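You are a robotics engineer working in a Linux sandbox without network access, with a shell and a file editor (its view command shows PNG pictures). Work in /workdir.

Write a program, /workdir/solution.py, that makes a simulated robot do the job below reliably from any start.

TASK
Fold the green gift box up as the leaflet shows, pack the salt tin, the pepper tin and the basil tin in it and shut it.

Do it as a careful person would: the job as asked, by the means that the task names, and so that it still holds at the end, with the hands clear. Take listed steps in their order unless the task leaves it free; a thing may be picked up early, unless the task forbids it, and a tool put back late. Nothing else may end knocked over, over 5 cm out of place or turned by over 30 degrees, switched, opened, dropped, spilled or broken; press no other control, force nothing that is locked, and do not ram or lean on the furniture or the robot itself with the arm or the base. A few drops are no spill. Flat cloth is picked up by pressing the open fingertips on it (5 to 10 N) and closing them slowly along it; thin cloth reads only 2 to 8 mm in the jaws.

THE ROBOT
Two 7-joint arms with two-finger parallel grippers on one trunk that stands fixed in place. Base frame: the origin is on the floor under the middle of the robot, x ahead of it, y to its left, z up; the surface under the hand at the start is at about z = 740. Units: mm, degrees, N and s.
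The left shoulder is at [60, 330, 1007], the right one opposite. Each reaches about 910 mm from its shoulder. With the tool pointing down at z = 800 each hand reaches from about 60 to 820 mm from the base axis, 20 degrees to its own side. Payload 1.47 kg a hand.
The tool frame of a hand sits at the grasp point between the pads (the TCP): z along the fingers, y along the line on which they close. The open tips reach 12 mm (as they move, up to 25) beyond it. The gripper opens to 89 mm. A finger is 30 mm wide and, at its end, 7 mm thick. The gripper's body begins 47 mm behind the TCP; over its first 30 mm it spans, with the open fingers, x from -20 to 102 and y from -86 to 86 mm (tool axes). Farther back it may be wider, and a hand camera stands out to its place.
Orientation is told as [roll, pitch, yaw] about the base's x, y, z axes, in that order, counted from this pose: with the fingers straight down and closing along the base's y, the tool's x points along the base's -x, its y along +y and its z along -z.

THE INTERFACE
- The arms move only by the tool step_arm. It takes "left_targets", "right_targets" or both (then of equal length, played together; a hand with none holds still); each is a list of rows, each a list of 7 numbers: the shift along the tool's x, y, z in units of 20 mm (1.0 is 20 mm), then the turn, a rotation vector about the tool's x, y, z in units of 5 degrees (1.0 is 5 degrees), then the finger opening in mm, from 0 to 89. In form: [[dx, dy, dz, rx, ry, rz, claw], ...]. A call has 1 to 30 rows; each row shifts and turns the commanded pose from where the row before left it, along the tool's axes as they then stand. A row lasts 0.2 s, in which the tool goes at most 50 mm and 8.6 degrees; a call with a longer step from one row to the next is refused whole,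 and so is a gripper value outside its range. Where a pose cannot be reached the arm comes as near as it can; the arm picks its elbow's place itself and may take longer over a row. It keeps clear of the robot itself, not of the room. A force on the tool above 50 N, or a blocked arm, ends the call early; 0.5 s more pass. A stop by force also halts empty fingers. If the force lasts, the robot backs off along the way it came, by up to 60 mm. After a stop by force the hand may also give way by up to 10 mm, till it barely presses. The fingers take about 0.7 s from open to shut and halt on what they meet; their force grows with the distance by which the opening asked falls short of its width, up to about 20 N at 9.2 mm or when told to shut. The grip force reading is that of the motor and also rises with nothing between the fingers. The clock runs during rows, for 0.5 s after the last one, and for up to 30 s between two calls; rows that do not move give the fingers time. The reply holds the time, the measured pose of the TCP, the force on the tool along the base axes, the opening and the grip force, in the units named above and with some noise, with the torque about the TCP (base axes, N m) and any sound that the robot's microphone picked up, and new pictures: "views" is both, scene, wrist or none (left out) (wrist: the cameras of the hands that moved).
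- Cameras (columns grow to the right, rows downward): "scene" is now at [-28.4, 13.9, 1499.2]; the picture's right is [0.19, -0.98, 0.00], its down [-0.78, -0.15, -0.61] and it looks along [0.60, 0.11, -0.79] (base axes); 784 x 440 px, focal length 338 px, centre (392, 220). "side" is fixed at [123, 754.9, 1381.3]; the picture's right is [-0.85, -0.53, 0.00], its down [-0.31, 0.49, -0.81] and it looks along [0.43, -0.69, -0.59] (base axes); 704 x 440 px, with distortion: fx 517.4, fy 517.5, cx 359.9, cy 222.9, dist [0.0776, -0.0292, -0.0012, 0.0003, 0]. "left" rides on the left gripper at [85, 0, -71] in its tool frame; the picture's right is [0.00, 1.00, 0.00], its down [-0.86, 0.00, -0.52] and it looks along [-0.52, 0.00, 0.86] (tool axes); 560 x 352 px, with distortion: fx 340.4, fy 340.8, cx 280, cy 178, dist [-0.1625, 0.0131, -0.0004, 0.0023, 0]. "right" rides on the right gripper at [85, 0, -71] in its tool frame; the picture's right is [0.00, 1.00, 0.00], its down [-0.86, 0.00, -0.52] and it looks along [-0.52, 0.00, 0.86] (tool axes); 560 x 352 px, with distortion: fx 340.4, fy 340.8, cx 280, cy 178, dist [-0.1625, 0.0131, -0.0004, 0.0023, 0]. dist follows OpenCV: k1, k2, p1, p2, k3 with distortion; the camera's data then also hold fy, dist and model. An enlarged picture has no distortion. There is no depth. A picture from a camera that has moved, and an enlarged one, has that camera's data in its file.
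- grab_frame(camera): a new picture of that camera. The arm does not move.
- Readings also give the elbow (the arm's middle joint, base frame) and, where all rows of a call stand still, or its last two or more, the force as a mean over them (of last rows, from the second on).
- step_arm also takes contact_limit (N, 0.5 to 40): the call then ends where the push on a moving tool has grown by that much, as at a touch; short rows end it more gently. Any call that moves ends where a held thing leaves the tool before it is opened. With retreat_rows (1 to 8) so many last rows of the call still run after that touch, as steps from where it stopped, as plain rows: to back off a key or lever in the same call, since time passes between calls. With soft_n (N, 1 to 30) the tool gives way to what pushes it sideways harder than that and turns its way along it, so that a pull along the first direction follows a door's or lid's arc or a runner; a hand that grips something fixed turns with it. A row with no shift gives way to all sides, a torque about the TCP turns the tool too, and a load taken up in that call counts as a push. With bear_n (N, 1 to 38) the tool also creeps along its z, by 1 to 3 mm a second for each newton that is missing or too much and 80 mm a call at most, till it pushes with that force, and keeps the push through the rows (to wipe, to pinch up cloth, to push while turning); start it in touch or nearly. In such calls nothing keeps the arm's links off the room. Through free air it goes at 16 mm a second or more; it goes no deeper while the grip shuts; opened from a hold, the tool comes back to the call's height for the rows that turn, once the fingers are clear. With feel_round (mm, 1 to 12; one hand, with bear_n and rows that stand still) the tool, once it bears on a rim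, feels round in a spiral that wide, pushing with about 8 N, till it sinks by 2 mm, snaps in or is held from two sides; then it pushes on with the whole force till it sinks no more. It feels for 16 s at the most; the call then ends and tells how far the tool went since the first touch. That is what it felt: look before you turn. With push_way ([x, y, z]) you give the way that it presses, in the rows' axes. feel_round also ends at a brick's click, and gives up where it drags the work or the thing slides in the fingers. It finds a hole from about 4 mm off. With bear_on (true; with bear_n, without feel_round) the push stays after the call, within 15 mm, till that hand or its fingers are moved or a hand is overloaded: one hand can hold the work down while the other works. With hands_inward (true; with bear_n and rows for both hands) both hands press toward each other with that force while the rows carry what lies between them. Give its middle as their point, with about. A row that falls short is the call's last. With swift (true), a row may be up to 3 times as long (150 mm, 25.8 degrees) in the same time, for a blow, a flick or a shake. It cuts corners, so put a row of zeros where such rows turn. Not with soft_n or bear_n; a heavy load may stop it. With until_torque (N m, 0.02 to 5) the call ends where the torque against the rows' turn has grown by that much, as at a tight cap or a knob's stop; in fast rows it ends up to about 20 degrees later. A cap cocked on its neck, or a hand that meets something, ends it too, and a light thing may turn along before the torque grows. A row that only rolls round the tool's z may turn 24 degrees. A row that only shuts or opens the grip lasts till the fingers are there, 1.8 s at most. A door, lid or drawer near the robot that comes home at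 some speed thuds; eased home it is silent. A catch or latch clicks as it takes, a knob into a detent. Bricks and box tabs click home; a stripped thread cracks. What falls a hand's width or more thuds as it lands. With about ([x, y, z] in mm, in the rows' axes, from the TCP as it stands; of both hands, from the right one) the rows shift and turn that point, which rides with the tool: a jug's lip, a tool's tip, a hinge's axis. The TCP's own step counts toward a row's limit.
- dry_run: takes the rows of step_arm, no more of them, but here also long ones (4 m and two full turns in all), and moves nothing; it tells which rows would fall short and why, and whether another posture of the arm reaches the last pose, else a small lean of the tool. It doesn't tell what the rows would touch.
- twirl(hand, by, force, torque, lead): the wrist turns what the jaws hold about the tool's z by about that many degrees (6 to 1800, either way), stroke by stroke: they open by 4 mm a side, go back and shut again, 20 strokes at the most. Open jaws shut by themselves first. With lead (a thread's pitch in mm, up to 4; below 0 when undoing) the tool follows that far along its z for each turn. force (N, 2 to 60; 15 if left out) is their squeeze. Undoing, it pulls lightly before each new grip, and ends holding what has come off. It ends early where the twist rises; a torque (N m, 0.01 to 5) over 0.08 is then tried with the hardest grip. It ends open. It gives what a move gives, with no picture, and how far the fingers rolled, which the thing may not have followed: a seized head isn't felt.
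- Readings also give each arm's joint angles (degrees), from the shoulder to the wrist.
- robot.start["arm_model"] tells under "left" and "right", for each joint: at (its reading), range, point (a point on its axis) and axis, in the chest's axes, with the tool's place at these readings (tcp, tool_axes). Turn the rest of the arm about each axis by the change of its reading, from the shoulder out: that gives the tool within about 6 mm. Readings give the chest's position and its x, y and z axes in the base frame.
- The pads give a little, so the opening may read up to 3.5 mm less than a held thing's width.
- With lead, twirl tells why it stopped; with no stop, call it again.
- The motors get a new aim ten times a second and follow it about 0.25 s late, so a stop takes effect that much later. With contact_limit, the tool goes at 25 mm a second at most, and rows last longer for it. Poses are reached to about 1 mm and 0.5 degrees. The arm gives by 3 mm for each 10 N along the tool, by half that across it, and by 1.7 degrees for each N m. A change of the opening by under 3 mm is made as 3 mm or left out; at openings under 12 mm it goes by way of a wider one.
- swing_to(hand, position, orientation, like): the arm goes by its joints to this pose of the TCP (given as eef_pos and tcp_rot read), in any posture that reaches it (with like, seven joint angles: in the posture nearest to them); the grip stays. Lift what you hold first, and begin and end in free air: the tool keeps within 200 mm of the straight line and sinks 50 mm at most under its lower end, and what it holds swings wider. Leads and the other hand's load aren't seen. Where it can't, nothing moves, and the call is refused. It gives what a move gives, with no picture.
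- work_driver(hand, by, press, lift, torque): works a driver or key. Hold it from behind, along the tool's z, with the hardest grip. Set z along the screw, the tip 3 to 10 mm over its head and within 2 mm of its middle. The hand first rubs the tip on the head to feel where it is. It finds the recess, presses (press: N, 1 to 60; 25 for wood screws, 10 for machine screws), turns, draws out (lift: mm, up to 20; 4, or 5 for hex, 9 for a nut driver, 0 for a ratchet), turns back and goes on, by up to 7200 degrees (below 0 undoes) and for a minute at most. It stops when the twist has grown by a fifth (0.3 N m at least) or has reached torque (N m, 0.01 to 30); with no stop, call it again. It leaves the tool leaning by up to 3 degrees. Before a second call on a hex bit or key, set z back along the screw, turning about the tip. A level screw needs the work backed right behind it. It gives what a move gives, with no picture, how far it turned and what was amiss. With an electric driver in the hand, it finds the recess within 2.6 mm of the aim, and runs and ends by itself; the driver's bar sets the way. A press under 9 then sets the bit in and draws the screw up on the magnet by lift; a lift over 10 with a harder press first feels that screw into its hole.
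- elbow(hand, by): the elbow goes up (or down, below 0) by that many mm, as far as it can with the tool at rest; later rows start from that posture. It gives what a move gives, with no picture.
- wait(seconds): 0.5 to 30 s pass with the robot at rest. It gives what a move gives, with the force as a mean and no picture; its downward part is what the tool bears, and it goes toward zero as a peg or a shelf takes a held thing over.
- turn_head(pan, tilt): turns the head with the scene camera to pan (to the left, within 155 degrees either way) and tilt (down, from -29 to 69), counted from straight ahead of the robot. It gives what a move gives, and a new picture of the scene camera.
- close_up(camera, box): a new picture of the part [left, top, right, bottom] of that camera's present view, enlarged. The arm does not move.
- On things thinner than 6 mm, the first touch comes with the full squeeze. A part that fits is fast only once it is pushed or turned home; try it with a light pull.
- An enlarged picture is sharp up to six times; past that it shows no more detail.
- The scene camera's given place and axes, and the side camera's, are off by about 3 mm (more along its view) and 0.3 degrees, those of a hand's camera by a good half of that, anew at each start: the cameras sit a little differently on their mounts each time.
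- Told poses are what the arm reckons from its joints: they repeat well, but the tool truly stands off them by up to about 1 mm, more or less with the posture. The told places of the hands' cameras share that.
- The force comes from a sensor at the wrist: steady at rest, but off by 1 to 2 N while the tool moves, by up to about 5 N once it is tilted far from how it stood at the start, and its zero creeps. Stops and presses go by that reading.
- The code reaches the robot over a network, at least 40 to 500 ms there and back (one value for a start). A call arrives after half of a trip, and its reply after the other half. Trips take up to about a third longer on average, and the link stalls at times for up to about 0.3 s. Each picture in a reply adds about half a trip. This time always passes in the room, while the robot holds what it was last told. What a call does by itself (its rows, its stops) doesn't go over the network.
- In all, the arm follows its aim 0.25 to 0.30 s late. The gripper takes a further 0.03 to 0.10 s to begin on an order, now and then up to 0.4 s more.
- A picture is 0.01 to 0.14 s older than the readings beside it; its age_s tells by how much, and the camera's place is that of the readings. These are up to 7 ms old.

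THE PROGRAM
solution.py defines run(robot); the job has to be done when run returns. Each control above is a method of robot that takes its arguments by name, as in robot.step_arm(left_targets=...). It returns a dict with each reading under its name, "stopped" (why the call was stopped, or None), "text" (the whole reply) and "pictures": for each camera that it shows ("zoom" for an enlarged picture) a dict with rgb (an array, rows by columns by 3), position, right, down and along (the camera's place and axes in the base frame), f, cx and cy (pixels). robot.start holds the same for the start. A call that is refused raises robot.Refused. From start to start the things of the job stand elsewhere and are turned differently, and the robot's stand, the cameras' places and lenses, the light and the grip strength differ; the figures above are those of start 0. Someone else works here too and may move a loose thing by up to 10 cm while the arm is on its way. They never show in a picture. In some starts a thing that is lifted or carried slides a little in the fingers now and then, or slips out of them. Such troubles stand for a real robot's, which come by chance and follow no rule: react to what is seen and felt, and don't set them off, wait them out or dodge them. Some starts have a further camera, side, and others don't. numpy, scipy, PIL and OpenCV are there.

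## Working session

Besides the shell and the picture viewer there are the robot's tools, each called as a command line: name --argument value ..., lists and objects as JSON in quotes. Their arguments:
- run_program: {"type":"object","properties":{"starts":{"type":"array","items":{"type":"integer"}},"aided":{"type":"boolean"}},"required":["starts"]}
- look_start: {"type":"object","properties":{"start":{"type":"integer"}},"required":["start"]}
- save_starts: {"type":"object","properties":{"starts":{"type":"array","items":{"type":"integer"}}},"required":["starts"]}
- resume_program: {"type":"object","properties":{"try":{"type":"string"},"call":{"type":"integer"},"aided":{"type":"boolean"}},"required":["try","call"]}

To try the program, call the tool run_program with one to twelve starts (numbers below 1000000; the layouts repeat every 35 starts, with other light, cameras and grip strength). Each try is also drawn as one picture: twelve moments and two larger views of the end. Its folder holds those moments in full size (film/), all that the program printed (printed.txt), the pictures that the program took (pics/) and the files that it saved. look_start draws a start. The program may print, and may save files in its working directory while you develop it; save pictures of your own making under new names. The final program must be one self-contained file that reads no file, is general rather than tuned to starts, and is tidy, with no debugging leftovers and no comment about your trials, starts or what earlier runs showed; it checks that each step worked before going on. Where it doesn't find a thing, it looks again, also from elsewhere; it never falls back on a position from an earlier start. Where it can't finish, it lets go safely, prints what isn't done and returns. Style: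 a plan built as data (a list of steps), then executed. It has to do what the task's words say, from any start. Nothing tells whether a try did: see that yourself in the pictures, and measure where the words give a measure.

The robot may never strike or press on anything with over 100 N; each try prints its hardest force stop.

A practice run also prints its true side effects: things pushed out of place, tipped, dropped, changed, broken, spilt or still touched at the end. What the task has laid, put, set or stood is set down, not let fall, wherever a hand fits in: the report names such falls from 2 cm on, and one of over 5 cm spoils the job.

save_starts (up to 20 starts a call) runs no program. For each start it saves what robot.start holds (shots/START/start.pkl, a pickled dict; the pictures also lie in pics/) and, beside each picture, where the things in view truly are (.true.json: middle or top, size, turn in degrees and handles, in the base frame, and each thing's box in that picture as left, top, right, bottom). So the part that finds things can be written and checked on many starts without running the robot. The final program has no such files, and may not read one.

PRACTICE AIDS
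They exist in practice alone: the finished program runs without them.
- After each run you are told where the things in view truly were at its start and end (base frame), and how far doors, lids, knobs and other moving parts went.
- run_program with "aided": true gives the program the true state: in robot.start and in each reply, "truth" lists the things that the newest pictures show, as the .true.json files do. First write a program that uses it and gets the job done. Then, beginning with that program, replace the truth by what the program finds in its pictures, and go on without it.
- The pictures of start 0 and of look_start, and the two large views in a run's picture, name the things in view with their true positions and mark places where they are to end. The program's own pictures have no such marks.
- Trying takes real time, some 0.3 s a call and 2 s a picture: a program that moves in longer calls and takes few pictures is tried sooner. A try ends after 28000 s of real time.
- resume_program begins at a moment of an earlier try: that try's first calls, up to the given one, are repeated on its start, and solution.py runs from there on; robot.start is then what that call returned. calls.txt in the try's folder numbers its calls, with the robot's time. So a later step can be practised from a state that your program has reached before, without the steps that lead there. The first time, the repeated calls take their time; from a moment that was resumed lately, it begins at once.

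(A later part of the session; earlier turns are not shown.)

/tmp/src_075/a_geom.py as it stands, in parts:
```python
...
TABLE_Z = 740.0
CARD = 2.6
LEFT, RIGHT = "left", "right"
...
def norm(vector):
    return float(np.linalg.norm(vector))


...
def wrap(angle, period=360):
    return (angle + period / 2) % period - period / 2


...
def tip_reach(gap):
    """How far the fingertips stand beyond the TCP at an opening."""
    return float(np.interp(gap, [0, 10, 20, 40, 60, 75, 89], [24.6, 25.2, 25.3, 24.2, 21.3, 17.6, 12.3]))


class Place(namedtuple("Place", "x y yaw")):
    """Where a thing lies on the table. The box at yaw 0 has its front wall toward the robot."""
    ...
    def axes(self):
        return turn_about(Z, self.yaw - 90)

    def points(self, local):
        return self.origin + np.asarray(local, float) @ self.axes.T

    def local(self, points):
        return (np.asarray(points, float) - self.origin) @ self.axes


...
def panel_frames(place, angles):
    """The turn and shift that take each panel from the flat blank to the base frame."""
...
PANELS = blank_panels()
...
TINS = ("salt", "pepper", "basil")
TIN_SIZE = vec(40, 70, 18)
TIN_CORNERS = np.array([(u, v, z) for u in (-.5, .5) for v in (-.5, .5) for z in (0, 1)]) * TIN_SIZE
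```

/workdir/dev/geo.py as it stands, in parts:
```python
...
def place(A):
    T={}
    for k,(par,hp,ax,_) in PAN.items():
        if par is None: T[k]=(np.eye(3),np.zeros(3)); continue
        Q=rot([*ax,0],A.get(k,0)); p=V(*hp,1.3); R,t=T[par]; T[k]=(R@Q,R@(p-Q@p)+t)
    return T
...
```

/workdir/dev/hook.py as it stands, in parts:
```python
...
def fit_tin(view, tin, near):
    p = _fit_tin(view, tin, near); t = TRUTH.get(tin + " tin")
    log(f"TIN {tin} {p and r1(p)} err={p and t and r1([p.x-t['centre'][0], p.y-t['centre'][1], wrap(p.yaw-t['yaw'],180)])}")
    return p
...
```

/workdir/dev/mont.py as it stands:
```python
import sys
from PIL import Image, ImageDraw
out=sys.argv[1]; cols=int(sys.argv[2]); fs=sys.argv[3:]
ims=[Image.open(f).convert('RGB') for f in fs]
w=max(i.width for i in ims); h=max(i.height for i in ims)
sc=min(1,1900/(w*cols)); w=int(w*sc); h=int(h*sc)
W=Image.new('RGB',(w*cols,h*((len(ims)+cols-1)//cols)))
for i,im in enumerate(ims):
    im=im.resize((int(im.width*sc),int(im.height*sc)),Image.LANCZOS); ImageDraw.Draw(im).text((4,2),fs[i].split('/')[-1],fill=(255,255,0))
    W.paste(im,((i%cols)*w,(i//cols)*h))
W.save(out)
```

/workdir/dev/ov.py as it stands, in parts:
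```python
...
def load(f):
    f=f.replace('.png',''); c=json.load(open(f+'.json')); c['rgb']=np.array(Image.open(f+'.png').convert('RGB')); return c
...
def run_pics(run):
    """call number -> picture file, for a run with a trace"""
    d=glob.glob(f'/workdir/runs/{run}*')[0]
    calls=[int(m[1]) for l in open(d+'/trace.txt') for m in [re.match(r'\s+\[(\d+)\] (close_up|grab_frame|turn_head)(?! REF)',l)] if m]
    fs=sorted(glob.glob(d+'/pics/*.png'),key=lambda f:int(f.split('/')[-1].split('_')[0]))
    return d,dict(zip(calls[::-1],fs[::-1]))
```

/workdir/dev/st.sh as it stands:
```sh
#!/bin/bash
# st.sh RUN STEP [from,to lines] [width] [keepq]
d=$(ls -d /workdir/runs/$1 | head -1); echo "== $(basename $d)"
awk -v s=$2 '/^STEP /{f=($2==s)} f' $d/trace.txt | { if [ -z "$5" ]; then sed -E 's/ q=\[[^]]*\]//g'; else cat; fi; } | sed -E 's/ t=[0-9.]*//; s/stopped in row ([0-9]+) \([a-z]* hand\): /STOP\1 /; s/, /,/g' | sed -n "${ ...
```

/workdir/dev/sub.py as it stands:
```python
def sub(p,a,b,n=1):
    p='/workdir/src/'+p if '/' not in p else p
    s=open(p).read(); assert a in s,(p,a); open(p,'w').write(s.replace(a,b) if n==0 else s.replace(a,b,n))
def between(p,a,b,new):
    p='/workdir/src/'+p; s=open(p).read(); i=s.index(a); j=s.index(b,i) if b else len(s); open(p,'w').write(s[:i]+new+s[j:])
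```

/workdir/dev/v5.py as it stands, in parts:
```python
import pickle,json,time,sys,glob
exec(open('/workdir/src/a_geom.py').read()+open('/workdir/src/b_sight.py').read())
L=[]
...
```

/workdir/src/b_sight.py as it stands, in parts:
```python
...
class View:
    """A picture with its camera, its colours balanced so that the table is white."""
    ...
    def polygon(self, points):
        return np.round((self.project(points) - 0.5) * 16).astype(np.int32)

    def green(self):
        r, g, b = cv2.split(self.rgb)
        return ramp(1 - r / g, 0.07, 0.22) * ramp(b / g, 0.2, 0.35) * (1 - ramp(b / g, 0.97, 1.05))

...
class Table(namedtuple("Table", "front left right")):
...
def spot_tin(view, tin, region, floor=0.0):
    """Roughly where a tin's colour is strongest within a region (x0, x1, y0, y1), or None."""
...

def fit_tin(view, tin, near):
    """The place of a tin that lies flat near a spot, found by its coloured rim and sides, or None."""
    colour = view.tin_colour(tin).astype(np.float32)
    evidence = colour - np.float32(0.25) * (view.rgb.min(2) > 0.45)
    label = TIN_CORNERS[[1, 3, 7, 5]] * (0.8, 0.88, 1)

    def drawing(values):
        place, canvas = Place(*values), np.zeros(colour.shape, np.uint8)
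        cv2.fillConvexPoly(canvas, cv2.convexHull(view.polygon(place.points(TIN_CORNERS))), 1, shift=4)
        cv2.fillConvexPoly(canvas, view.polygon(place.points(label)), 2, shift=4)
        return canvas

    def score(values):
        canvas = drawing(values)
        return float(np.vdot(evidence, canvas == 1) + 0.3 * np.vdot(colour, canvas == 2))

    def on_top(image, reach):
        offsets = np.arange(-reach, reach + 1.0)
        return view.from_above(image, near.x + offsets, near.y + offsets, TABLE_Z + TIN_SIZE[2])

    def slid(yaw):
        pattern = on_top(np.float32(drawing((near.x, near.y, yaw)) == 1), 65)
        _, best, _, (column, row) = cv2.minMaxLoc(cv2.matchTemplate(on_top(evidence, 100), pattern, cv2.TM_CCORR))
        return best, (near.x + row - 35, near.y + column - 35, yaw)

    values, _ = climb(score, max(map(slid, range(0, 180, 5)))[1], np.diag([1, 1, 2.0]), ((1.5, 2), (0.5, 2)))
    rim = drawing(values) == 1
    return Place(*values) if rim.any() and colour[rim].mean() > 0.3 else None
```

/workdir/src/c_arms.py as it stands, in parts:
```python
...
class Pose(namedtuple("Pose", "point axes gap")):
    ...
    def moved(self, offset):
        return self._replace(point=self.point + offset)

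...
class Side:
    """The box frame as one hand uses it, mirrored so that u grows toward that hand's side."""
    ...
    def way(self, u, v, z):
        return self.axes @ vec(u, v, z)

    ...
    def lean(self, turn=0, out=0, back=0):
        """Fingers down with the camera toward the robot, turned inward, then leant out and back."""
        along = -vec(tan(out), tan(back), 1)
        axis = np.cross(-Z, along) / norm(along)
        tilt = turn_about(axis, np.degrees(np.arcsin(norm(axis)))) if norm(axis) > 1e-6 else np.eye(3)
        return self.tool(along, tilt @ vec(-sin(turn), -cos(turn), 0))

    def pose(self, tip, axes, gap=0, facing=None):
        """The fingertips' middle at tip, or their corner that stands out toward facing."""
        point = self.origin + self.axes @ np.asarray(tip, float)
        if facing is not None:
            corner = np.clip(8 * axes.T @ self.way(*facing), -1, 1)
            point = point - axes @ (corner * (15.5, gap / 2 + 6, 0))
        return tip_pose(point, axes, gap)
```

```bash
cd /workdir; for r in 077_start37 077_start40 077_start41 077_start43 077_start44 077_start46 077_start49 077_start53 077_start54; do dev/st.sh $r 19 6,16 200 | sed -E 's/ (lfe|lbe|rfe|rbe|lt|li|lo|rt|ri|ro|fr|ba)=[-0-9.]*//g' | grep -E "==|shut_lid L" | cut -c1-150; done
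```

```text
== 077_start37
  [468] shut_lid L p=[437,-70,868] F=[1,1,2] g=88.8  | LID=53 tu=63 lw=89 rw=88 @484,-50,-1
  [471] shut_lid L p=[450,-70,872] F=[0,1,1] g=66.3  | LID=51 tu=63 lw=89 rw=88 @480,-50,-1
  [472] shut_lid L p=[448,-70,857] F=[-2,2,1] g=39.9  | LID=56 tu=111 lw=89 rw=88 @487,-50,-1
== 077_start40
  [515] shut_lid L p=[439,-14,867] F=[0,0,2] g=89.2  | LID=54 tu=64 lw=97 rw=90 @487,5,0
  [518] shut_lid L p=[452,-13,872] F=[0,0,1] g=66.0  | LID=53 tu=64 lw=97 rw=90 @484,5,-1
  [519] shut_lid L p=[450,-13,856] F=[-3,-1,1] g=38.9 STOP11 the held thing left the tool; | LID=57 tu=108 lw=97 rw=90 @491,5,-1
  [520] shut_lid L p=[450,-14,857] F=[-3,0,1] g=38.9  | LID=57 tu=107 lw=97 rw=90 @491,5,-1
  [521] shut_lid L p=[442,-14,837] F=[-1,0,2] g=38.4  | LID=67 tu=111 lw=97 rw=90 @491,4,-1
  [522] shut_lid L p=[438,-13,852] F=[0,1,1] g=70.8  | LID=65 tu=104 lw=97 rw=90 @484,5,-1
  [523] shut_lid L p=[428,-14,822] F=[-1,0,1] g=70.4  | LID=90 tu=89 lw=97 rw=90 @480,4,-2
== 077_start41
  [439] shut_lid L p=[447,-41,867] F=[2,1,2] g=89.2  | LID=54 tu=64 lw=88 rw=90 @494,-22,1
  [442] shut_lid L p=[460,-41,872] F=[1,0,2] g=66.0  | LID=51 tu=64 lw=88 rw=90 @487,-22,1
  [443] shut_lid L p=[458,-41,856] F=[-1,1,1] g=39.6 STOP11 the held thing left the tool; | LID=56 tu=108 lw=88 rw=90 @497,-22,1
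  [444] shut_lid L p=[458,-41,857] F=[-1,-1,2] g=39.6  | LID=56 tu=108 lw=88 rw=90 @497,-21,1
  [445] shut_lid L p=[450,-40,837] F=[1,1,2] g=38.9  | LID=67 tu=113 lw=88 rw=90 @496,-21,1
  [446] shut_lid L p=[446,-41,852] F=[1,1,2] g=70.0  | LID=64 tu=104 lw=88 rw=90 @489,-21,1
  [447] shut_lid L p=[435,-41,822] F=[0,0,2] g=70.0  | LID=90 tu=89 rw=90 @484,-22,0
== 077_start43
  [440] shut_lid L p=[438,-20,868] F=[0,-1,1] g=88.8  | LID=54 tu=64 lw=88 rw=91 @487,0,0
  [443] shut_lid L p=[451,-21,872] F=[1,0,1] g=66.4  | LID=51 tu=64 lw=88 rw=91 @480,0,0
  [444] shut_lid L p=[450,-21,857] F=[-2,-1,2] g=39.7  | LID=56 tu=108 lw=88 rw=91 @490,0,0
  [445] shut_lid L p=[442,-20,838] F=[0,0,3] g=39.7  | LID=67 tu=111 lw=88 rw=91 @489,1,0
  [446] shut_lid L p=[438,-20,852] F=[1,1,2] g=70.3  | LID=64 tu=104 lw=88 rw=91 @483,1,0
  [447] shut_lid L p=[428,-21,823] F=[0,0,1] g=70.3  | LID=90 tu=89 lw=89 rw=91 @478,1,-1
  [449] shut_lid L p=[438,-20,861] F=[0,-1,-1] g=69.9  | LID=90 tu=89 rw=91 @478,1,-1
== 077_start44
  [440] shut_lid L p=[446,-66,867] F=[1,-1,3] g=89.2  | LID=54 tu=62 lw=89 rw=91 @492,-48,1
  [443] shut_lid L p=[458,-65,872] F=[0,0,2] g=66.3  | LID=51 tu=62 lw=89 rw=91 @486,-48,0
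  [444] shut_lid L p=[457,-66,856] F=[-3,0,4] g=39.3  | LID=56 tu=110 lw=89 rw=91 @495,-47,0
  [445] shut_lid L p=[449,-66,837] F=[-2,0,5] g=39.3  | LID=67 tu=112 lw=89 rw=91 @495,-47,0
  [446] shut_lid L p=[445,-66,851] F=[0,0,2] g=70.7  | LID=64 tu=104 lw=89 rw=91 @486,-47,0
  [447] shut_lid L p=[434,-66,821] F=[0,0,3] g=71.2  | LID=92 tu=88 rw=91 @483,-47,0
  [449] shut_lid L p=[445,-66,860] F=[0,0,1] g=70.7  | LID=92 tu=88 rw=91 @483,-47,0
== 077_start46
  [493] shut_lid L p=[442,5,867] F=[1,0,4] g=88.7  | LID=53 tu=63 lw=89 rw=91 @488,25,1
  [496] shut_lid L p=[454,5,872] F=[1,-1,3] g=66.5  | LID=49 tu=63 lw=89 rw=91 @480,24,0
  [497] shut_lid L p=[453,5,857] F=[0,-3,1] g=40.0 STOP11 the held thing left the tool; | LID=54 tu=112 lw=89 rw=91 @491,24,0
  [498] shut_lid L p=[453,5,856] F=[-1,-2,2] g=40.0  | LID=55 tu=112 lw=89 rw=91 @491,23,0
  [499] shut_lid L p=[445,4,836] F=[-1,-4,1] g=39.6  | LID=67 tu=113 lw=89 rw=91 @491,23,0
  [500] shut_lid L p=[440,4,851] F=[1,0,4] g=70.4  | LID=64 tu=104 lw=89 rw=91 @484,22,0
  [501] shut_lid L p=[431,5,822] F=[0,-1,3] g=70.4  | LID=91 tu=89 rw=91 @481,22,-1
== 077_start49
  [459] shut_lid L p=[439,31,867] F=[0,1,2] g=88.8  | LID=54 tu=61 lw=88 rw=89 @486,52,1
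  [462] shut_lid L p=[451,31,872] F=[0,1,1] g=65.9  | LID=49 tu=63 lw=88 rw=89 @475,51,0
  [463] shut_lid L p=[450,31,857] F=[-1,0,2] g=38.0 STOP11 the held thing left the tool; | LID=56 tu=111 lw=88 rw=89 @489,52,0
  [464] shut_lid L p=[450,31,857] F=[-3,-1,2] g=38.0  | LID=56 tu=111 lw=88 rw=89 @489,52,0
  [465] shut_lid L p=[442,31,837] F=[-2,0,3] g=38.0  | LID=68 tu=112 lw=89 rw=89 @489,52,0
  [466] shut_lid L p=[438,32,851] F=[1,1,1] g=70.3  | LID=65 tu=104 lw=88 rw=89 @480,52,0
  [467] shut_lid L p=[428,31,822] F=[0,1,2] g=70.3  | LID=92 tu=88 rw=89 @477,52,-1
== 077_start53
  [473] shut_lid L p=[439,-66,867] F=[0,1,3] g=88.8  | LID=55 tu=64 lw=88 rw=90 @488,-46,1
  [476] shut_lid L p=[452,-65,872] F=[0,0,2] g=66.4  | LID=52 tu=64 lw=88 rw=90 @482,-46,0
  [477] shut_lid L p=[451,-66,857] F=[-4,-1,1] g=39.2  | LID=56 tu=109 lw=88 rw=90 @490,-46,0
  [478] shut_lid L p=[443,-65,838] F=[-1,-1,2] g=39.2  | LID=67 tu=111 lw=88 rw=90 @490,-46,0
  [479] shut_lid L p=[439,-65,852] F=[0,1,3] g=70.8  | LID=64 tu=104 lw=88 rw=90 @482,-45,0
  [480] shut_lid L p=[428,-66,822] F=[-1,0,2] g=70.4  | LID=91 tu=88 rw=90 @478,-46,-1
  [482] shut_lid L p=[439,-65,861] F=[0,0,0] g=70.4  | LID=91 tu=88 rw=90 @478,-46,-1
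== 077_start54
  [441] shut_lid L p=[438,-45,866] F=[0,2,3] g=89.1  | LID=54 tu=61 lw=89 rw=90 @486,-26,-1
  [444] shut_lid L p=[452,-45,871] F=[0,2,3] g=65.9  | LID=52 tu=61 lw=89 rw=90 @482,-25,-1
  [445] shut_lid L p=[450,-46,856] F=[-3,2,2] g=38.4  | LID=57 tu=110 lw=89 rw=90 @490,-26,-1
  [446] shut_lid L p=[442,-45,836] F=[-2,2,3] g=38.4  | LID=68 tu=113 lw=89 rw=90 @489,-25,-1
  [447] shut_lid L p=[438,-45,850] F=[0,2,3] g=70.9  | LID=65 tu=104 lw=89 rw=90 @480,-25,-2
  [448] shut_lid L p=[428,-44,821] F=[-1,2,3] g=70.5  | LID=92 tu=88 rw=90 @477,-24,-1
  [450] shut_lid L p=[438,-45,860] F=[0,2,0] g=70.5  | LID=92 tu=88 rw=90 @477,-24,-1
```

```bash
cd /workdir; ls runs/077_start47 runs/077_start47/film; ls runs/077_start47/pics | tail -8; tail -5 runs/077_start47/calls.txt; sed -n '479,486p' runs/077_start47/calls.txt | cut -c1-250
```

```text
runs/077_start47:
calls.txt
film
film.png
looks.pkl
pics
printed.txt
solution.py
states.pkl
trace.txt

runs/077_start47/film:
00_0s.png
01_37s.png
02_76s.png
03_117s.png
04_166s.png
05_244s.png
06_359s.png
07_501s.png
08_696s.png
09_816s.png
10_955s.png
11_1116s.png
548_zoom.json
548_zoom.png
556_zoom.json
556_zoom.png
564_zoom.json
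564_zoom.png
572_zoom.json
572_zoom.png
513 1109.3 s step_arm
514 1110.7 s step_arm
515 1113.8 s step_arm
516 1115.8 s swing_to
517 1116.0 s close_up
479 1040.2 s step_arm
480 1043.3 s step_arm
481 1045.4 s step_arm
482 1048.3 s step_arm
483 1051.8 s step_arm
484 1055.7 s wait
485 1057.7 s step_arm
486 1059.3 s step_arm
```

```bash
cd /workdir; python3 dev/mont.py /tmp/m.png 2 runs/077_start47/pics/548_zoom.png runs/077_start47/film/11_1116s.png runs/077_start45/pics/$(ls runs/077_start45/pics | grep png | tail -1) runs/077_start45/film/$(ls runs/077_start45/film | tail -1)
```

```text
(no output)
```

View /tmp/m.png

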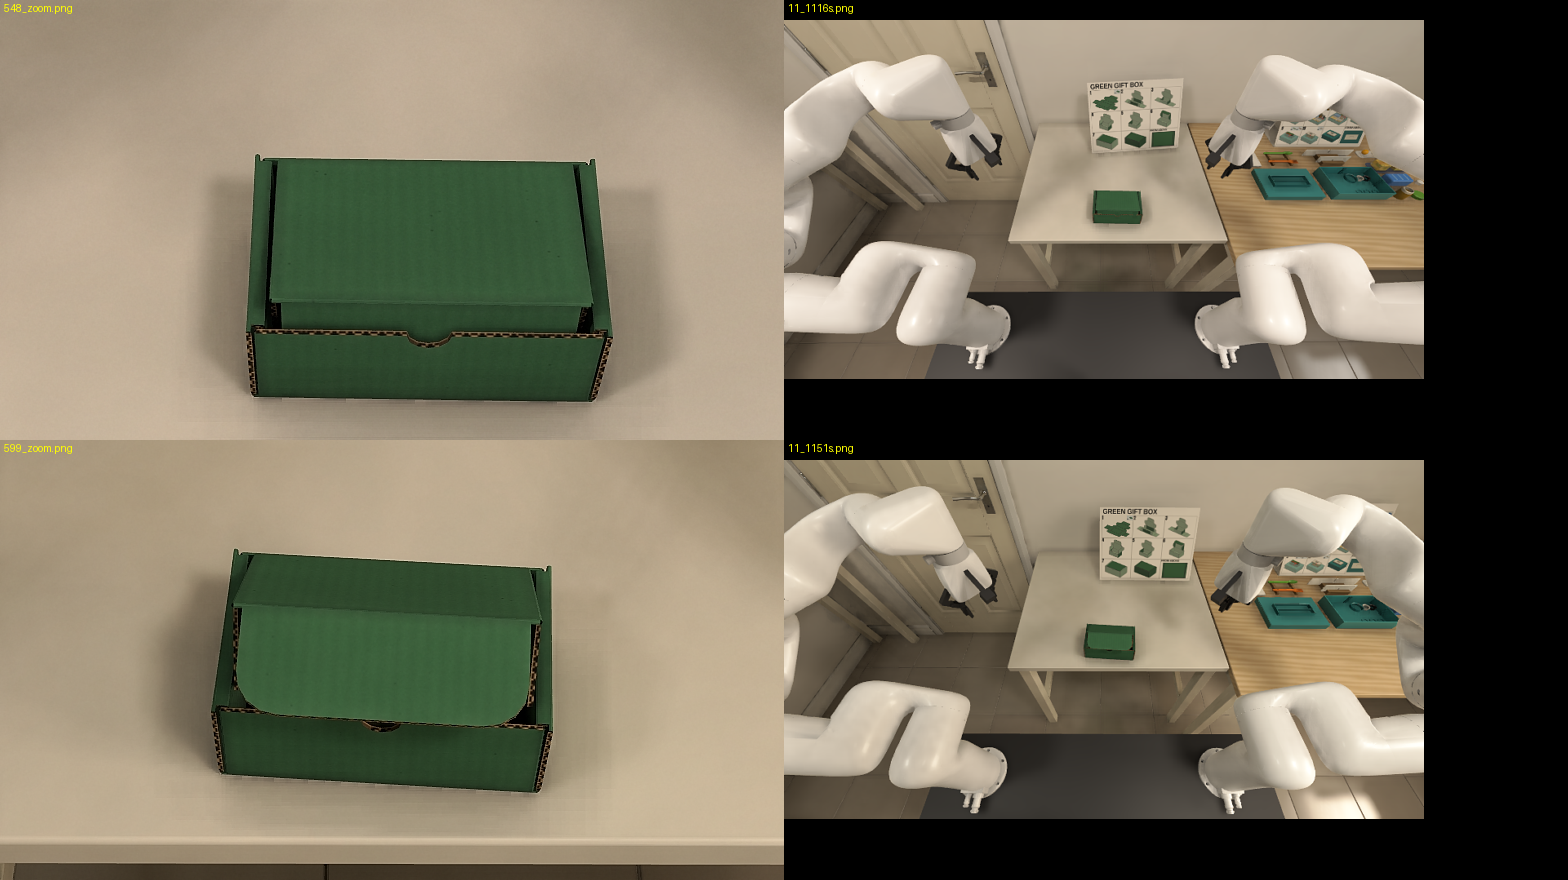

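```bash
cd /workdir; for r in 077_start40 077_start46 077_start49 077_start52; do echo == $r; awk '/^STEP /{f=($2>=16&&$2<=18)} f' runs/$r/trace.txt | sed -E 's/ q=\[[^]]*\]//g; s/ t=[0-9.]*//; s/\|.* @/ @/; s/, /,/g' | grep -E -B2 -A1 "held thing|thud" | cut -c1-200 | head -14; grep -E "^LOOK|^TIN " runs/$r/trace.txt | tail -14 | sed -E 's/LID.*[0-9]s//' | cut -c1-150 | grep LOOK; done
```

```text
== 077_start40
LOOK [423] [487.1, 3.7, -0.4] err=[0.1, 0.7, -0.4]  [-282.0, -110.0, 0] [325.0, -111.0, 0] [266.0, 112.0, -44]
LOOK [451] [487.4, 6.5, -0.2] err=[0.4, 1.5, 0.8]  [-51.0, 0.1, 1] [328.9, -105.3, 1] [266.0, 116.7, -43]
LOOK [479] [487.4, 6.5, -0.2] err=[0.4, 1.5, 0.8]  [-51.0, 0.1, 1] [51.0, 0.9, 1] [266.0, 116.7, -43]
LOOK [508] [487.4, 6.2, -0.4] err=[0.4, 1.2, 0.6]  [-42.0, 1.3, 1] [38.0, 1.7, 1] [-2.0, 2.0, 1]
LOOK [533] [479.4, 5.0, -2.2] err=[-0.6, 1.0, -0.2]  [-44.1, 3.5, -1] [39.9, 3.4, 0] [-1.1, 4.0, 0]
== 077_start46
  [420] pack_tin/pick_tin R p=[358,-260,805] F=[0,0,-1] g=40.0   @490,25,0
  [421] pack_tin/approach R p=[462,-185,853] F=[-1,-1,-1] g=40.0   @490,25,0
  [422] pack_tin R p=[461,-119,854] F=[0,1,0] g=28.1 stopped in row 3 (right hand): the held thing left the tool;  @490,25,0
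  [423] pack_tin R p=[483,0,818] F=[0,0,0] g=28.1   @490,25,0
LOOK [406] [489.5, 25.2, 0.2] err=[-0.5, 0.2, 0.2]  [-50.0, 4.0, 0] [287.0, -129.0, 0] [314.0, -33.0, -87]
LOOK [429] [489.5, 25.2, 0.1] err=[-0.5, 0.2, 0.1]  [-50.0, 4.0, 0] [188.0, -35.0, 5] [314.0, -33.0, -87]
LOOK [457] [489.5, 25.2, 0.1] err=[-0.5, 0.2, 0.1]  [-50.0, 4.0, 0] [52.0, 1.0, 0] [314.0, -33.0, -87]
LOOK [486] [489.5, 25.2, 0.1] err=[-0.5, 0.2, 0.1]  [-42.0, 4.0, 0] [40.0, 1.0, 0] [0.0, 0.0, 0]
LOOK [511] [480.6, 22.7, -0.4] err=[-0.4, 0.7, 0.6]  [-46.1, 6.2, 0] [38.9, 4.7, 2] [-2.1, 3.0, 0]
== 077_start49
  [387] slide_on/grip R p=[627,-243,768] F=[-1,0,0] g=39.9   @487,51,0
  [388] slide_on/wait L p=[440,340,1020] F=[0,0,0] g=0.0 R p=[627,-243,768] F=[-1,0,0] g=39.9   @487,51,0
  [389] pack_tin/pick_tin R p=[628,-242,803] F=[-1,0,0] g=27.9 stopped in row 3 (right hand): the held thing left the tool;  @487,51,0
  [390] pack_tin/pick_tin R p=[627,-241,804] F=[-1,0,0] g=27.9   @487,51,0
LOOK [375] [486.4, 51.8, 0.5] err=[-0.6, 0.8, 0.5]  [-53.0, -4.0, 1] [296.0, 144.0, -48] [286.0, 302.0, 71]
LOOK [395] [486.0, 52.1, 0.3] err=[-1.0, 1.1, 0.3]  [-53.0, -4.0, 1] [297.0, 145.0, -51] [286.0, 302.0, 71]
LOOK [423] [486.0, 51.8, 0.3] err=[-1.0, 0.8, 0.3]  [-53.0, -4.0, 1] [53.0, 2.0, 0] [286.0, 302.0, 71]
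LOOK [452] [486.6, 51.8, 0.5] err=[-0.4, 0.8, 0.5]  [-41.0, -2.0, 1] [42.0, 4.0, -1] [0.0, 1.0, 0]
LOOK [477] [476.1, 52.4, -0.4] err=[-0.9, 0.4, 0.7]  [-43.0, 1.2, 0] [43.9, 7.8, 0] [-0.1, 5.0, 1]
== 077_start52
  [434] pack_tin/pick_tin R p=[362,-241,805] F=[0,0,0] g=39.9   @484,49,1
  [435] pack_tin/approach R p=[459,-161,853] F=[0,0,0] g=39.9   @484,49,1
  [436] pack_tin R p=[454,-15,852] F=[0,0,0] g=28.1 stopped in row 7 (right hand): the held thing left the tool; heard: thud  @484,49,1
  [437] pack_tin R p=[476,50,818] F=[0,0,0] g=28.1   @484,49,1
LOOK [421] [482.5, 49.7, 1.3] err=[-1.5, 0.7, 0.3]  [-52.0, 1.9, -1] [52.0, 0.1, 0] [286.9, -124.0, -1]
LOOK [443] [482.5, 49.5, 1.3] err=[-1.5, 0.5, 0.3]  [-52.0, 1.9, -1] [52.0, 0.1, 0] [116.5, -31.0, 2]
LOOK [460] [483.8, 33.5, 1.5] err=[-2.2, 0.5, 0.5]  [20.0, 0.7, 0] [60.0, -1.0, 0] [111.4, -33.9, 0]
LOOK [477] [486.8, 14.4, 0.8] err=[-2.2, 0.4, 0.8]  [19.0, -0.0, 1] [60.0, -0.0, 0] [113.0, -34.0, 1]
LOOK [490] [488.8, 47.6, 0.2] err=[-1.1, 0.6, 0.2]  [19.0, 1.0, 0] [59.0, -0.0, 0] [146.0, -35.0, 1]
LOOK [504] [489.0, 48.8, 0.2] err=[-2.0, 0.8, 0.2]  [19.0, 1.0, 0] [59.0, -1.0, 0] [147.0, -36.0, 1]
```

```bash
cd /workdir; dev/st.sh 077_start43 16 1,40 400 | sed -E 's/\|.* @/ @/' | cut -c1-150; cat dev/inbox.py; cat dev/ov.py
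```

```text
== 077_start43
STEP 16 pack the salt tin (call 348) table=[337.1,392.7,-401.3]
  [349] close_up
  [350] close_up
TIN salt [523.1,286.2,92.0] err=[-0.9,2.2,0.0]
  [351] close_up
TIN pepper [537.6,-285.3,18.0] err=[-0.4,-1.3,-1.0]
  [352] close_up
TIN basil [726.1,-302.8,57.0] err=[0.1,0.2,1.0]
  [353] dry_run
  [354] pick_tin/approach L p=[525,260,940] F=[1,0,0] g=60.1   @487,-2,0
  [355] pick_tin/approach L p=[524,260,867] F=[1,0,0] g=60.1   @487,-2,0
  [356] hand_view/wait L p=[524,260,867] F=[0,0,0] g=60.1 R p=[440,-340,1020] F=[0,0,0] g=39.9   @487,-2,0
  [357] grab_frame
TIN salt [526.1,285.2,92.0] err=[2.1,1.2,0.0]
  [358] take/approach L p=[526,274,798] F=[0,-1,-1] g=60.1   @487,-2,0
  [359] take/slide_on L p=[526,280,770] F=[0,-1,0] g=60.1   @487,-2,0
  [360] slide_on/grip L p=[526,280,769] F=[0,0,0] g=39.9   @487,-2,0
  [361] slide_on/wait L p=[526,280,769] F=[0,0,-1] g=39.9 R p=[440,-340,1020] F=[0,0,1] g=39.9   @487,-2,0
  [362] pack_tin/pick_tin L p=[526,280,804] F=[0,0,-1] g=39.9   @487,-2,0
  [363] pack_tin/approach L p=[457,208,852] F=[0,-1,-1] g=39.9   @487,-2,0
  [364] pack_tin L p=[480,22,818] F=[0,0,-1] g=39.9   @487,-2,0
  [365] pack_tin/set_down L p=[483,23,793] F=[0,-1,-1] g=39.9   @487,-2,0
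  [366] set_down/touch_down L p=[483,23,772] F=[0,0,0] g=39.9 STOP8 the force on the tool changed   @487,-2,0
  [367] set_down/grip L p=[483,23,772] F=[0,0,0] g=44.1   @487,-2,0
  [368] pack_tin/set_down L p=[483,23,797] F=[0,-1,0] g=44.1   @487,-2,0
  [369] pack_tin L p=[482,-13,809] F=[0,0,0] g=0.0   @487,-2,0
  [370] pack_tin L p=[482,-14,776] F=[1,0,0] g=0.0   @487,-2,0
  [371] pack_tin L p=[482,14,776] F=[1,-1,0] g=0.0   @487,0,0
  [372] pack_tin L p=[457,208,853] F=[1,-1,-1] g=0.0   @487,0,0
  [373] rest/lift L p=[457,208,1020] F=[0,-1,0] g=0.0   @487,0,0
  [374] rest L p=[440,341,1019] F=[0,-1,0] g=0.0   @487,0,0
  [375] rest L p=[440,340,1020] F=[0,-1,-1] g=0.0   @487,0,0
  [376] close_up
LOOK [376] [486.4,0.2,0.3] err=[-0.6,0.2,0.3] LID=-15/-18? tu=59/64? lw=88/88 rw=90/91 0.7s [-49.0,1.0,0] [284.0,51.0,19] [303.0,239.0,56]
  [377] close_up
exec(open('/workdir/dev/ov.py').read())
rows=[]
for run in sys.argv[1:]:
    d,P=run_pics(run); L=pickle.load(open(d+'/looks.pkl','rb')); st=pickle.load(open(d+'/states.pkl','rb')); ims=[]
    for l in [l for l in L if l['call']>st[16][0]][:4]:
        pl=Place(*l['place']); x,y,_=pl; v=View(load(P[l['call']]),*l['err'])
        im=np.clip(v.from_above(v.rgb,np.arange(x+60,x-50,-.5),np.arange(y+100,y-100,-.5),TABLE_Z+20.6)*230,0,255).astype(np.uint8)
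        for u in (-75,-30,0,30,75): im[:30,200+2*u]=(255,0,255)
        ims.append(im)
    rows.append(np.hstack(ims+[ims[0]*0]*(4-len(ims))))
Image.fromarray(np.vstack(rows)).save('/tmp/m.png')
import glob,json,pickle,time,sys
exec("".join(open(f).read() for f in sorted(glob.glob('/workdir/src/*.py'))))
from PIL import Image
def load(f):
    f=f.replace('.png',''); c=json.load(open(f+'.json')); c['rgb']=np.array(Image.open(f+'.png').convert('RGB')); return c
def overlay(pic,match,place,angles,col=(255,0,255)):
    im=pic['rgb'].copy() if isinstance(pic,dict) else pic
    for name,(turn,shift) in panel_frames(place,angles).items():
        cv2.polylines(im,[match.view.polygon(PANELS[name].outline@turn.T+shift)],True,col,1,cv2.LINE_AA,shift=4)
    return im
def run_pics(run):
    """call number -> picture file, for a run with a trace"""
    d=glob.glob(f'/workdir/runs/{run}*')[0]
    calls=[int(m[1]) for l in open(d+'/trace.txt') for m in [re.match(r'\s+\[(\d+)\] (close_up|grab_frame|turn_head)(?! REF)',l)] if m]
    fs=sorted(glob.glob(d+'/pics/*.png'),key=lambda f:int(f.split('/')[-1].split('_')[0]))
    return d,dict(zip(calls[::-1],fs[::-1]))
```

```bash
cd /workdir; cat > dev/cl.py <<'EOF'
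import glob
exec("".join(open(f).read() for f in sorted(glob.glob("/workdir/src/*.py"))))
def fill(P,d=3):
    P=np.array(P[:,:2],np.float32); lo,hi=P.min(0),P.max(0)
    G=[(u,v) for u in np.arange(lo[0],hi[0],d) for v in np.arange(lo[1],hi[1],d) if cv2.pointPolygonTest(P,(float(u),float(v)),False)>=0]
    for a,b in zip(P,np.roll(P,1,0)): G+=list(np.linspace(a,b,int(np.linalg.norm(b-a)/d)+2))
    return np.c_[np.array(G),np.full(len(G),1.3)]
PTS={k:fill(p.outline) for k,p in PANELS.items()}
def parts(g):
    e=24.6-tip_reach(g); w=g/2; B={}
    for s in(1,-1):
        y=lambda a,b:tuple(sorted((s*a,s*b)))
        B['tip%d'%s]=((-16,16),y(w,w+6.5),(e,e+40)); B['kn%d'%s]=((-16,16),y(w+2,w+17),(e+40,e+55)); B['link%d'%s]=((-12,12),y(w*.5+5,50+.4*g),(55,78))
    B.update(body=((-22,22),(-52,52),(72,105)),body2=((-37,37),(-52,52),(105,175)),cam=((68,102),(-17,17),(78,112)),brk=((22,85),(-8,8),(100,125)),bump=((-55,-20),(-25,25),(105,145)),wrist=((-45,45),(-45,45),(175,300)))
    return B
BOX=Place(490,0,0)
def built(**k):
    A={n:90 for n in PANELS if n!='floor'}; A.update(lid=-16,tuck=62); A.update(k); return A
def clear(pose,A,n=4,place=BOX):
    p,R,g=pose; out={}
    for k,(Q,t) in panel_frames(place,A).items():
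        L=(PTS[k]@Q.T+t-p)@R; L[:,2]=24.6-L[:,2]
        for nm,bx in parts(g).items():
            bx=np.array(bx); d=np.maximum(bx[:,0]-L,L-bx[:,1]); d=np.linalg.norm(np.maximum(d,0),axis=1)+np.minimum(d.max(1),0)
            key=(k,nm.rstrip('-1')); out[key]=min(out.get(key,99),round(float(d.min())-1.3))
    for nm,bx in parts(g).items():
        C=np.array([(x,y,24.6-s) for x in bx[0] for y in bx[1] for s in bx[2]]); out['table',nm]=round((C@R.T+p)[:,2].min()-740)
    return " ".join(f"{k[0]}/{k[1]}:{v}" for k,v in sorted(out.items(),key=lambda kv:kv[1])[:n])
def wrist(pose): return np.round(pose.point-pose.axes[:,2]*275).astype(int).tolist()
EOF
cat > /tmp/a.py <<'EOF'
exec(open('/workdir/dev/cl.py').read())
o=Side(RIGHT,BOX)
for t,out,b,u in((65,62,-45,58),(65,62,-30,58),(65,62,-30,66),(80,62,-30,66),(50,62,-30,66),(20,62,-30,66),(65,62,-25,70)):
    p=o.pose((u,-55.3,54),o.lean(t,out,b),facing=Y)
    print(t,out,b,u,wrist(p),clear(p,built(lid=55),6))
    print('    ',clear(p.moved(o.way(0,-25,0)),built(lid=55),3))
EOF
python3 /tmp/a.py; grep -h "shut_lid R" runs/077_start4[1345]/trace.txt | head -3 | cut -c1-140
```

```text
65 62 -45 58 [294, -288, 925] front/tip:0 tuck/kn:9 right top/tip:9 right front ear/tip:12 right outer/tip:13 right inner/tip:13
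     front/tip:24 tuck/link:27 tuck/kn:29
65 62 -30 58 [343, -306, 936] front/tip:0 right top/tip:5 tuck/kn:7 right outer/tip:8 right front ear/tip:9 right inner/tip:9
     tuck/link:21 tuck/kn:22 front/tip:24
65 62 -30 66 [343, -314, 936] front/tip:0 right top/tip:4 right front ear/tip:5 right outer/tip:5 right inner/tip:7 tuck/kn:14
     front/tip:24 tuck/tip:26 tuck/kn:27
80 62 -30 66 [346, -313, 940] front/tip:0 right top/tip:4 right front ear/tip:5 right outer/tip:5 right inner/tip:7 tuck/tip:12
     tuck/tip:18 tuck/kn:22 front/tip:24
50 62 -30 66 [341, -315, 933] front/tip:0 right top/tip:3 right front ear/tip:5 right outer/tip:5 right inner/tip:7 right outer/kn:16
     front/tip:24 right top/tip:27 tuck/link:29
20 62 -30 66 [341, -319, 925] front/tip:0 right top/tip:3 right front ear/tip:5 right outer/tip:5 right inner/tip:7 right outer/kn:16
     front/tip:24 right top/tip:27 right front ear/tip:29
65 62 -25 70 [358, -321, 939] front/tip:0 right front ear/tip:3 right outer/tip:3 right top/tip:3 right inner/tip:5 tuck/tip:16
     front/tip:24 tuck/tip:25 right top/tip:26
  [436] t=877.1 shut_lid R p=[418, -90, 809] F=[0, 0, 1] g=0.0 q=[-52, 58, 49, 160, -41, -40, -104]  | fr=90 ba=91 LID=-18 lfe=90 lt=88.5 rf
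  [440] t=890.2 shut_lid R p=[594, -76, 792] F=[0, 0, 0] g=0.0 q=[-35, 82, 69, 81, -16, 68, -48]  | fr=90 ba=91 LID=53 tu=64 lw=88 rfe=90 rb
  [441] t=891.5 shut_lid R p=[574, -78, 792] F=[0, 0, 0] g=0.0 q=[-38, 80, 69, 88, -16, 64, -47]  | fr=90 ba=91 LID=53 tu=64 lw=88 rfe=90 rb
```

```bash
cd /workdir; cat > dev/inb2.py <<'EOF'
exec(open('/workdir/dev/ov.py').read())
import ast
def cases(run):
    d,P=run_pics(run); L={l['call']:l for l in pickle.load(open(d+'/looks.pkl','rb'))}
    for line in open(d+'/trace.txt'):
        m=re.match(r'LOOK \[(\d+)\].*LID=(-?\d+).*s (\[.*\]) (\[.*\]) (\[.*\])$',line.strip())
        if m and int(m[2])<0 and int(m[1]) in P:
            l=L[int(m[1])]; T=dict(zip(TINS,map(ast.literal_eval,m.groups()[2:])))
            yield int(m[1]),View(load(P[int(m[1])]),*l['err']),Place(*l['place']),T
if __name__=='__main__':
  E=[]
  for run in sys.argv[1:]:
    for c,v,pl,T in cases(run):
        out=[]
        for tin,t in T.items():
            if abs(t[0])<80:
                x,y,_=pl; s=spot_tin(v,tin,(x-55,x+55,y-85,y+85),CARD); f=s and fit_tin(v,tin,s)
                if f: e=[*(pl.local(f.origin)[:2]-t[:2]),wrap(f.yaw-pl.yaw-t[2],180)]; E.append(e); out.append(f"{tin[0]} {np.round(e).astype(int).tolist()}")
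                else: out.append(f"{tin[0]} None")
        if out: print(run,c,*out)
  E=np.array(E); print(E.mean(0),E.std(0),abs(E).max(0))
EOF
python3 dev/inb2.py 077_start{37,40,41,43,44,45,46,47,49,52,53,54} | tail -50
```

```text
077_start37 399 s None
077_start37 427 s None p None
077_start37 456 s None p None b [0, 3, 2]
077_start40 451 s None
077_start40 479 s None p None
077_start40 508 s None p None b [1, 2, -1]
077_start41 375 s None
077_start41 403 s None p None
077_start41 432 s None p None b [2, 2, 0]
077_start43 376 s None
077_start43 404 s None p None
077_start43 433 s None p None b [0, 1, 0]
077_start44 376 s None
077_start44 404 s None p None
077_start44 433 s None p None b [1, 2, 0]
077_start45 395 s None
077_start45 423 s None p None
077_start45 452 s None p None b [1, 3, 0]
077_start46 406 s None
077_start46 429 s None
077_start46 457 s None p None
077_start46 486 s None p None b [-1, 3, -1]
077_start47 396 s None
077_start47 440 s None p None
077_start47 469 s None p None b [1, 4, 1]
077_start49 375 s None
077_start49 395 s None
077_start49 423 s None p None
077_start49 452 s None p None b [0, 2, 1]
077_start52 393 s None
077_start52 421 s None p None
077_start52 443 s None p None
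077_start52 460 s None p None
077_start52 477 s None p None
077_start52 490 s None p None
077_start52 504 s None p None
077_start53 392 s None
077_start53 420 s None p None
077_start53 437 s None p None
077_start53 466 s None p None b [0, 4, 1]
077_start54 377 s None
077_start54 405 s None p None
077_start54 434 s None p None b [0, 1, 0]
[0.45308357 2.41493479 0.15681818] [0.71335275 0.97678128 0.83619069] [1.52886949 4.02715157 1.525     ]
```

```bash
cd /workdir; python3 dev/inbox.py 077_start43 077_start52 077_start49
```

```text
Traceback (most recent call last):
  File "/workdir/dev/inbox.py", line 10, in <module>
    rows.append(np.hstack(ims+[ims[0]*0]*(4-len(ims))))
                ~~~~~~~~~^^^^^^^^^^^^^^^^^^^^^^^^^^^^^
ValueError: all the input array dimensions except for the concatenation axis must match exactly, but along dimension 0, the array at index 0 has size 221 and the array at index 3 has size 220
```

View /tmp/m.png

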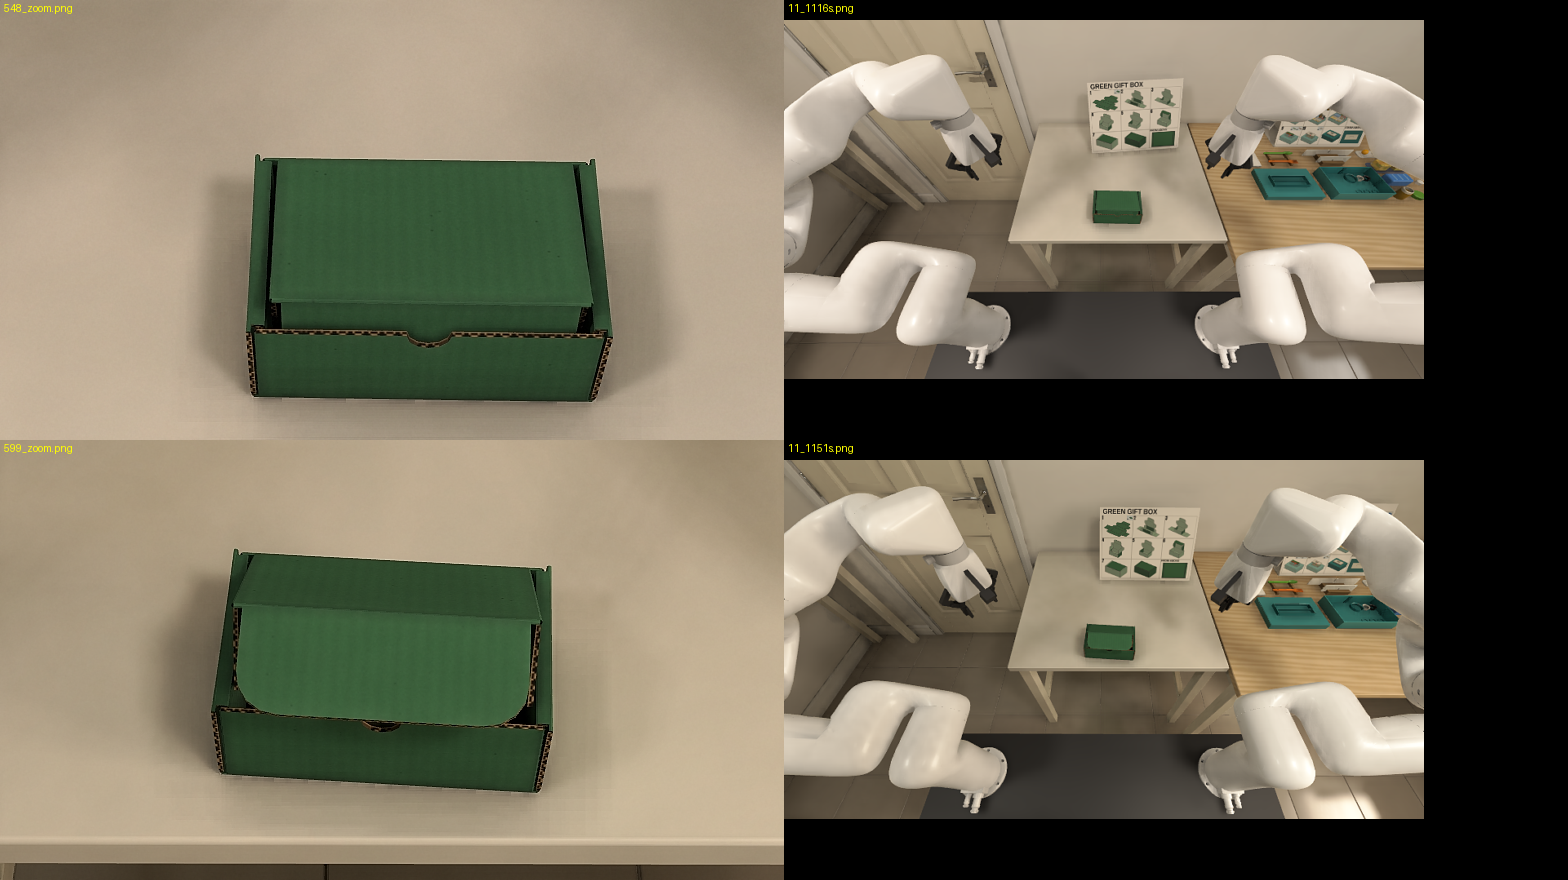

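```bash
cd /workdir; sed -i 's/np.arange(x+60,x-50,-.5),np.arange(y+100,y-100,-.5)/x+np.arange(60,-50,-.5),y+np.arange(100,-100,-.5)/' dev/inbox.py; python3 dev/inbox.py 077_start43 077_start52 077_start49
```

```text
(no output)
```

View /tmp/m.png

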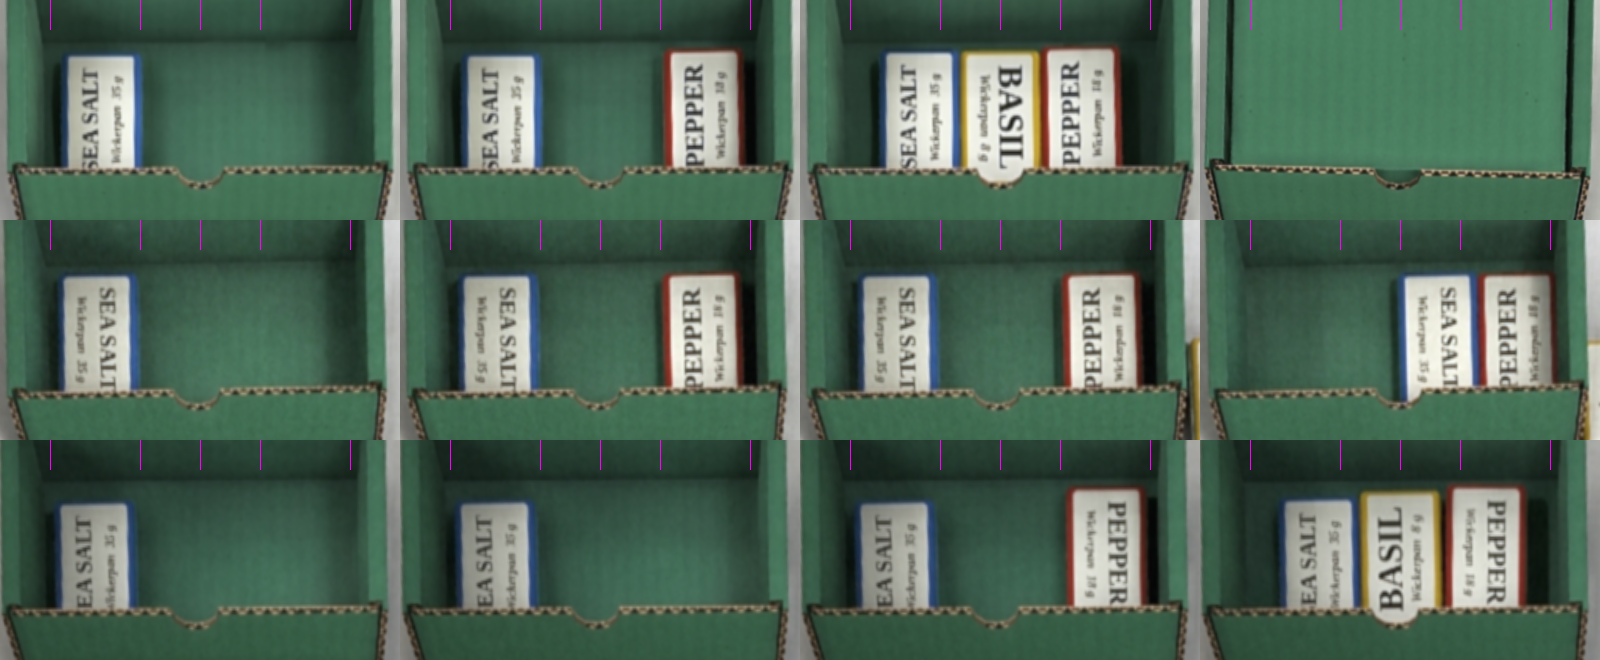

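```bash
cd /workdir; cp -r src /tmp/src_077; python3 - <<'EOF'
exec(open('dev/sub.py').read())
sub('b_sight.py','def fit_tin(view, tin, near):','def fit_tin(view, tin, near, floor=0.0):')
sub('b_sight.py','''    label = TIN_CORNERS[[1, 3, 7, 5]] * (0.8, 0.88, 1)
''','''    corners, label = TIN_CORNERS + Z * floor, TIN_CORNERS[[1, 3, 7, 5]] * (0.8, 0.88, 1) + Z * floor
''')
sub('b_sight.py','view.polygon(place.points(TIN_CORNERS))','view.polygon(place.points(corners))')
sub('b_sight.py','near.y + offsets, TABLE_Z + TIN_SIZE[2])','near.y + offsets, TABLE_Z + floor + TIN_SIZE[2])')
sub('b_sight.py','''    rim = drawing(values) == 1
''','''    rim = (drawing(values) == 1) & (view.green() < 0.5)
''')
sub('/workdir/dev/inb2.py','fit_tin(v,tin,s)','fit_tin(v,tin,s,CARD)')
EOF
python3 dev/inb2.py 077_start{37,40,41,43,44,45,46,47,49,52,53,54} | tail -50
```

```text
077_start37 399 s [0, 1, 1]
077_start37 427 s [0, 4, 1] p [0, 0, 1]
077_start37 456 s [-1, 0, 0] p [0, 1, 1] b [0, 0, 2]
077_start40 451 s [-1, 3, -1]
077_start40 479 s [-1, 3, 0] p [0, 1, -1]
077_start40 508 s [-1, 2, 0] p None b [1, 1, -1]
077_start41 375 s [0, 3, -2]
077_start41 403 s [1, 2, 0] p None
077_start41 432 s [1, 1, -1] p None b [1, 1, 0]
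077_start43 376 s [0, 0, 0]
077_start43 404 s [0, 0, 0] p [0, 0, 0]
077_start43 433 s [0, 0, 0] p [1, 0, 0] b [0, -1, 0]
077_start44 376 s [1, 1, 1]
077_start44 404 s [1, 0, 1] p [1, 0, 0]
077_start44 433 s [1, 1, 0] p [0, 0, 0] b [1, 0, 0]
077_start45 395 s [-1, 3, -1]
077_start45 423 s [-1, 3, -1] p [0, 2, 0]
077_start45 452 s [0, 2, 0] p [0, 1, -1] b [1, 2, 0]
077_start46 406 s [0, 1, 1]
077_start46 429 s [0, 1, 0]
077_start46 457 s [0, 1, 0] p [0, 1, 0]
077_start46 486 s [0, 1, 0] p None b [0, 1, -2]
077_start47 396 s [0, 1, 0]
077_start47 440 s [1, 0, 1] p [1, 0, 0]
077_start47 469 s [0, 1, 1] p [1, 2, 1] b [1, 2, 1]
077_start49 375 s [0, 1, -2]
077_start49 395 s [0, 2, -1]
077_start49 423 s [0, 2, -1] p [0, 2, 0]
077_start49 452 s [0, 1, 0] p [1, 0, 0] b [0, 0, 0]
077_start52 393 s [1, 0, 1]
077_start52 421 s [1, 0, 1] p [0, 0, 0]
077_start52 443 s [0, 0, 0] p [0, 0, 0]
077_start52 460 s [-1, 0, -1] p [-1, 0, -1]
077_start52 477 s [0, 0, -1] p [-1, -1, 0]
077_start52 490 s [0, 0, 0] p [0, 0, 1]
077_start52 504 s [0, 0, 0] p [0, 0, 0]
077_start53 392 s [-1, 6, -1]
077_start53 420 s [0, 6, 1] p [0, 0, -1]
077_start53 437 s [0, 3, -1] p [1, 0, -1]
077_start53 466 s [-1, 1, -2] p None b [0, 2, 1]
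077_start54 377 s [0, 1, 0]
077_start54 405 s [0, 1, 0] p [-1, 0, 0]
077_start54 434 s [0, 1, 0] p [0, 0, 0] b [0, -1, 0]
[ 0.00396359  1.00045393 -0.14230769] [0.56969252 1.27555586 0.73787537] [1.49025834 6.04194081 2.125     ]
```

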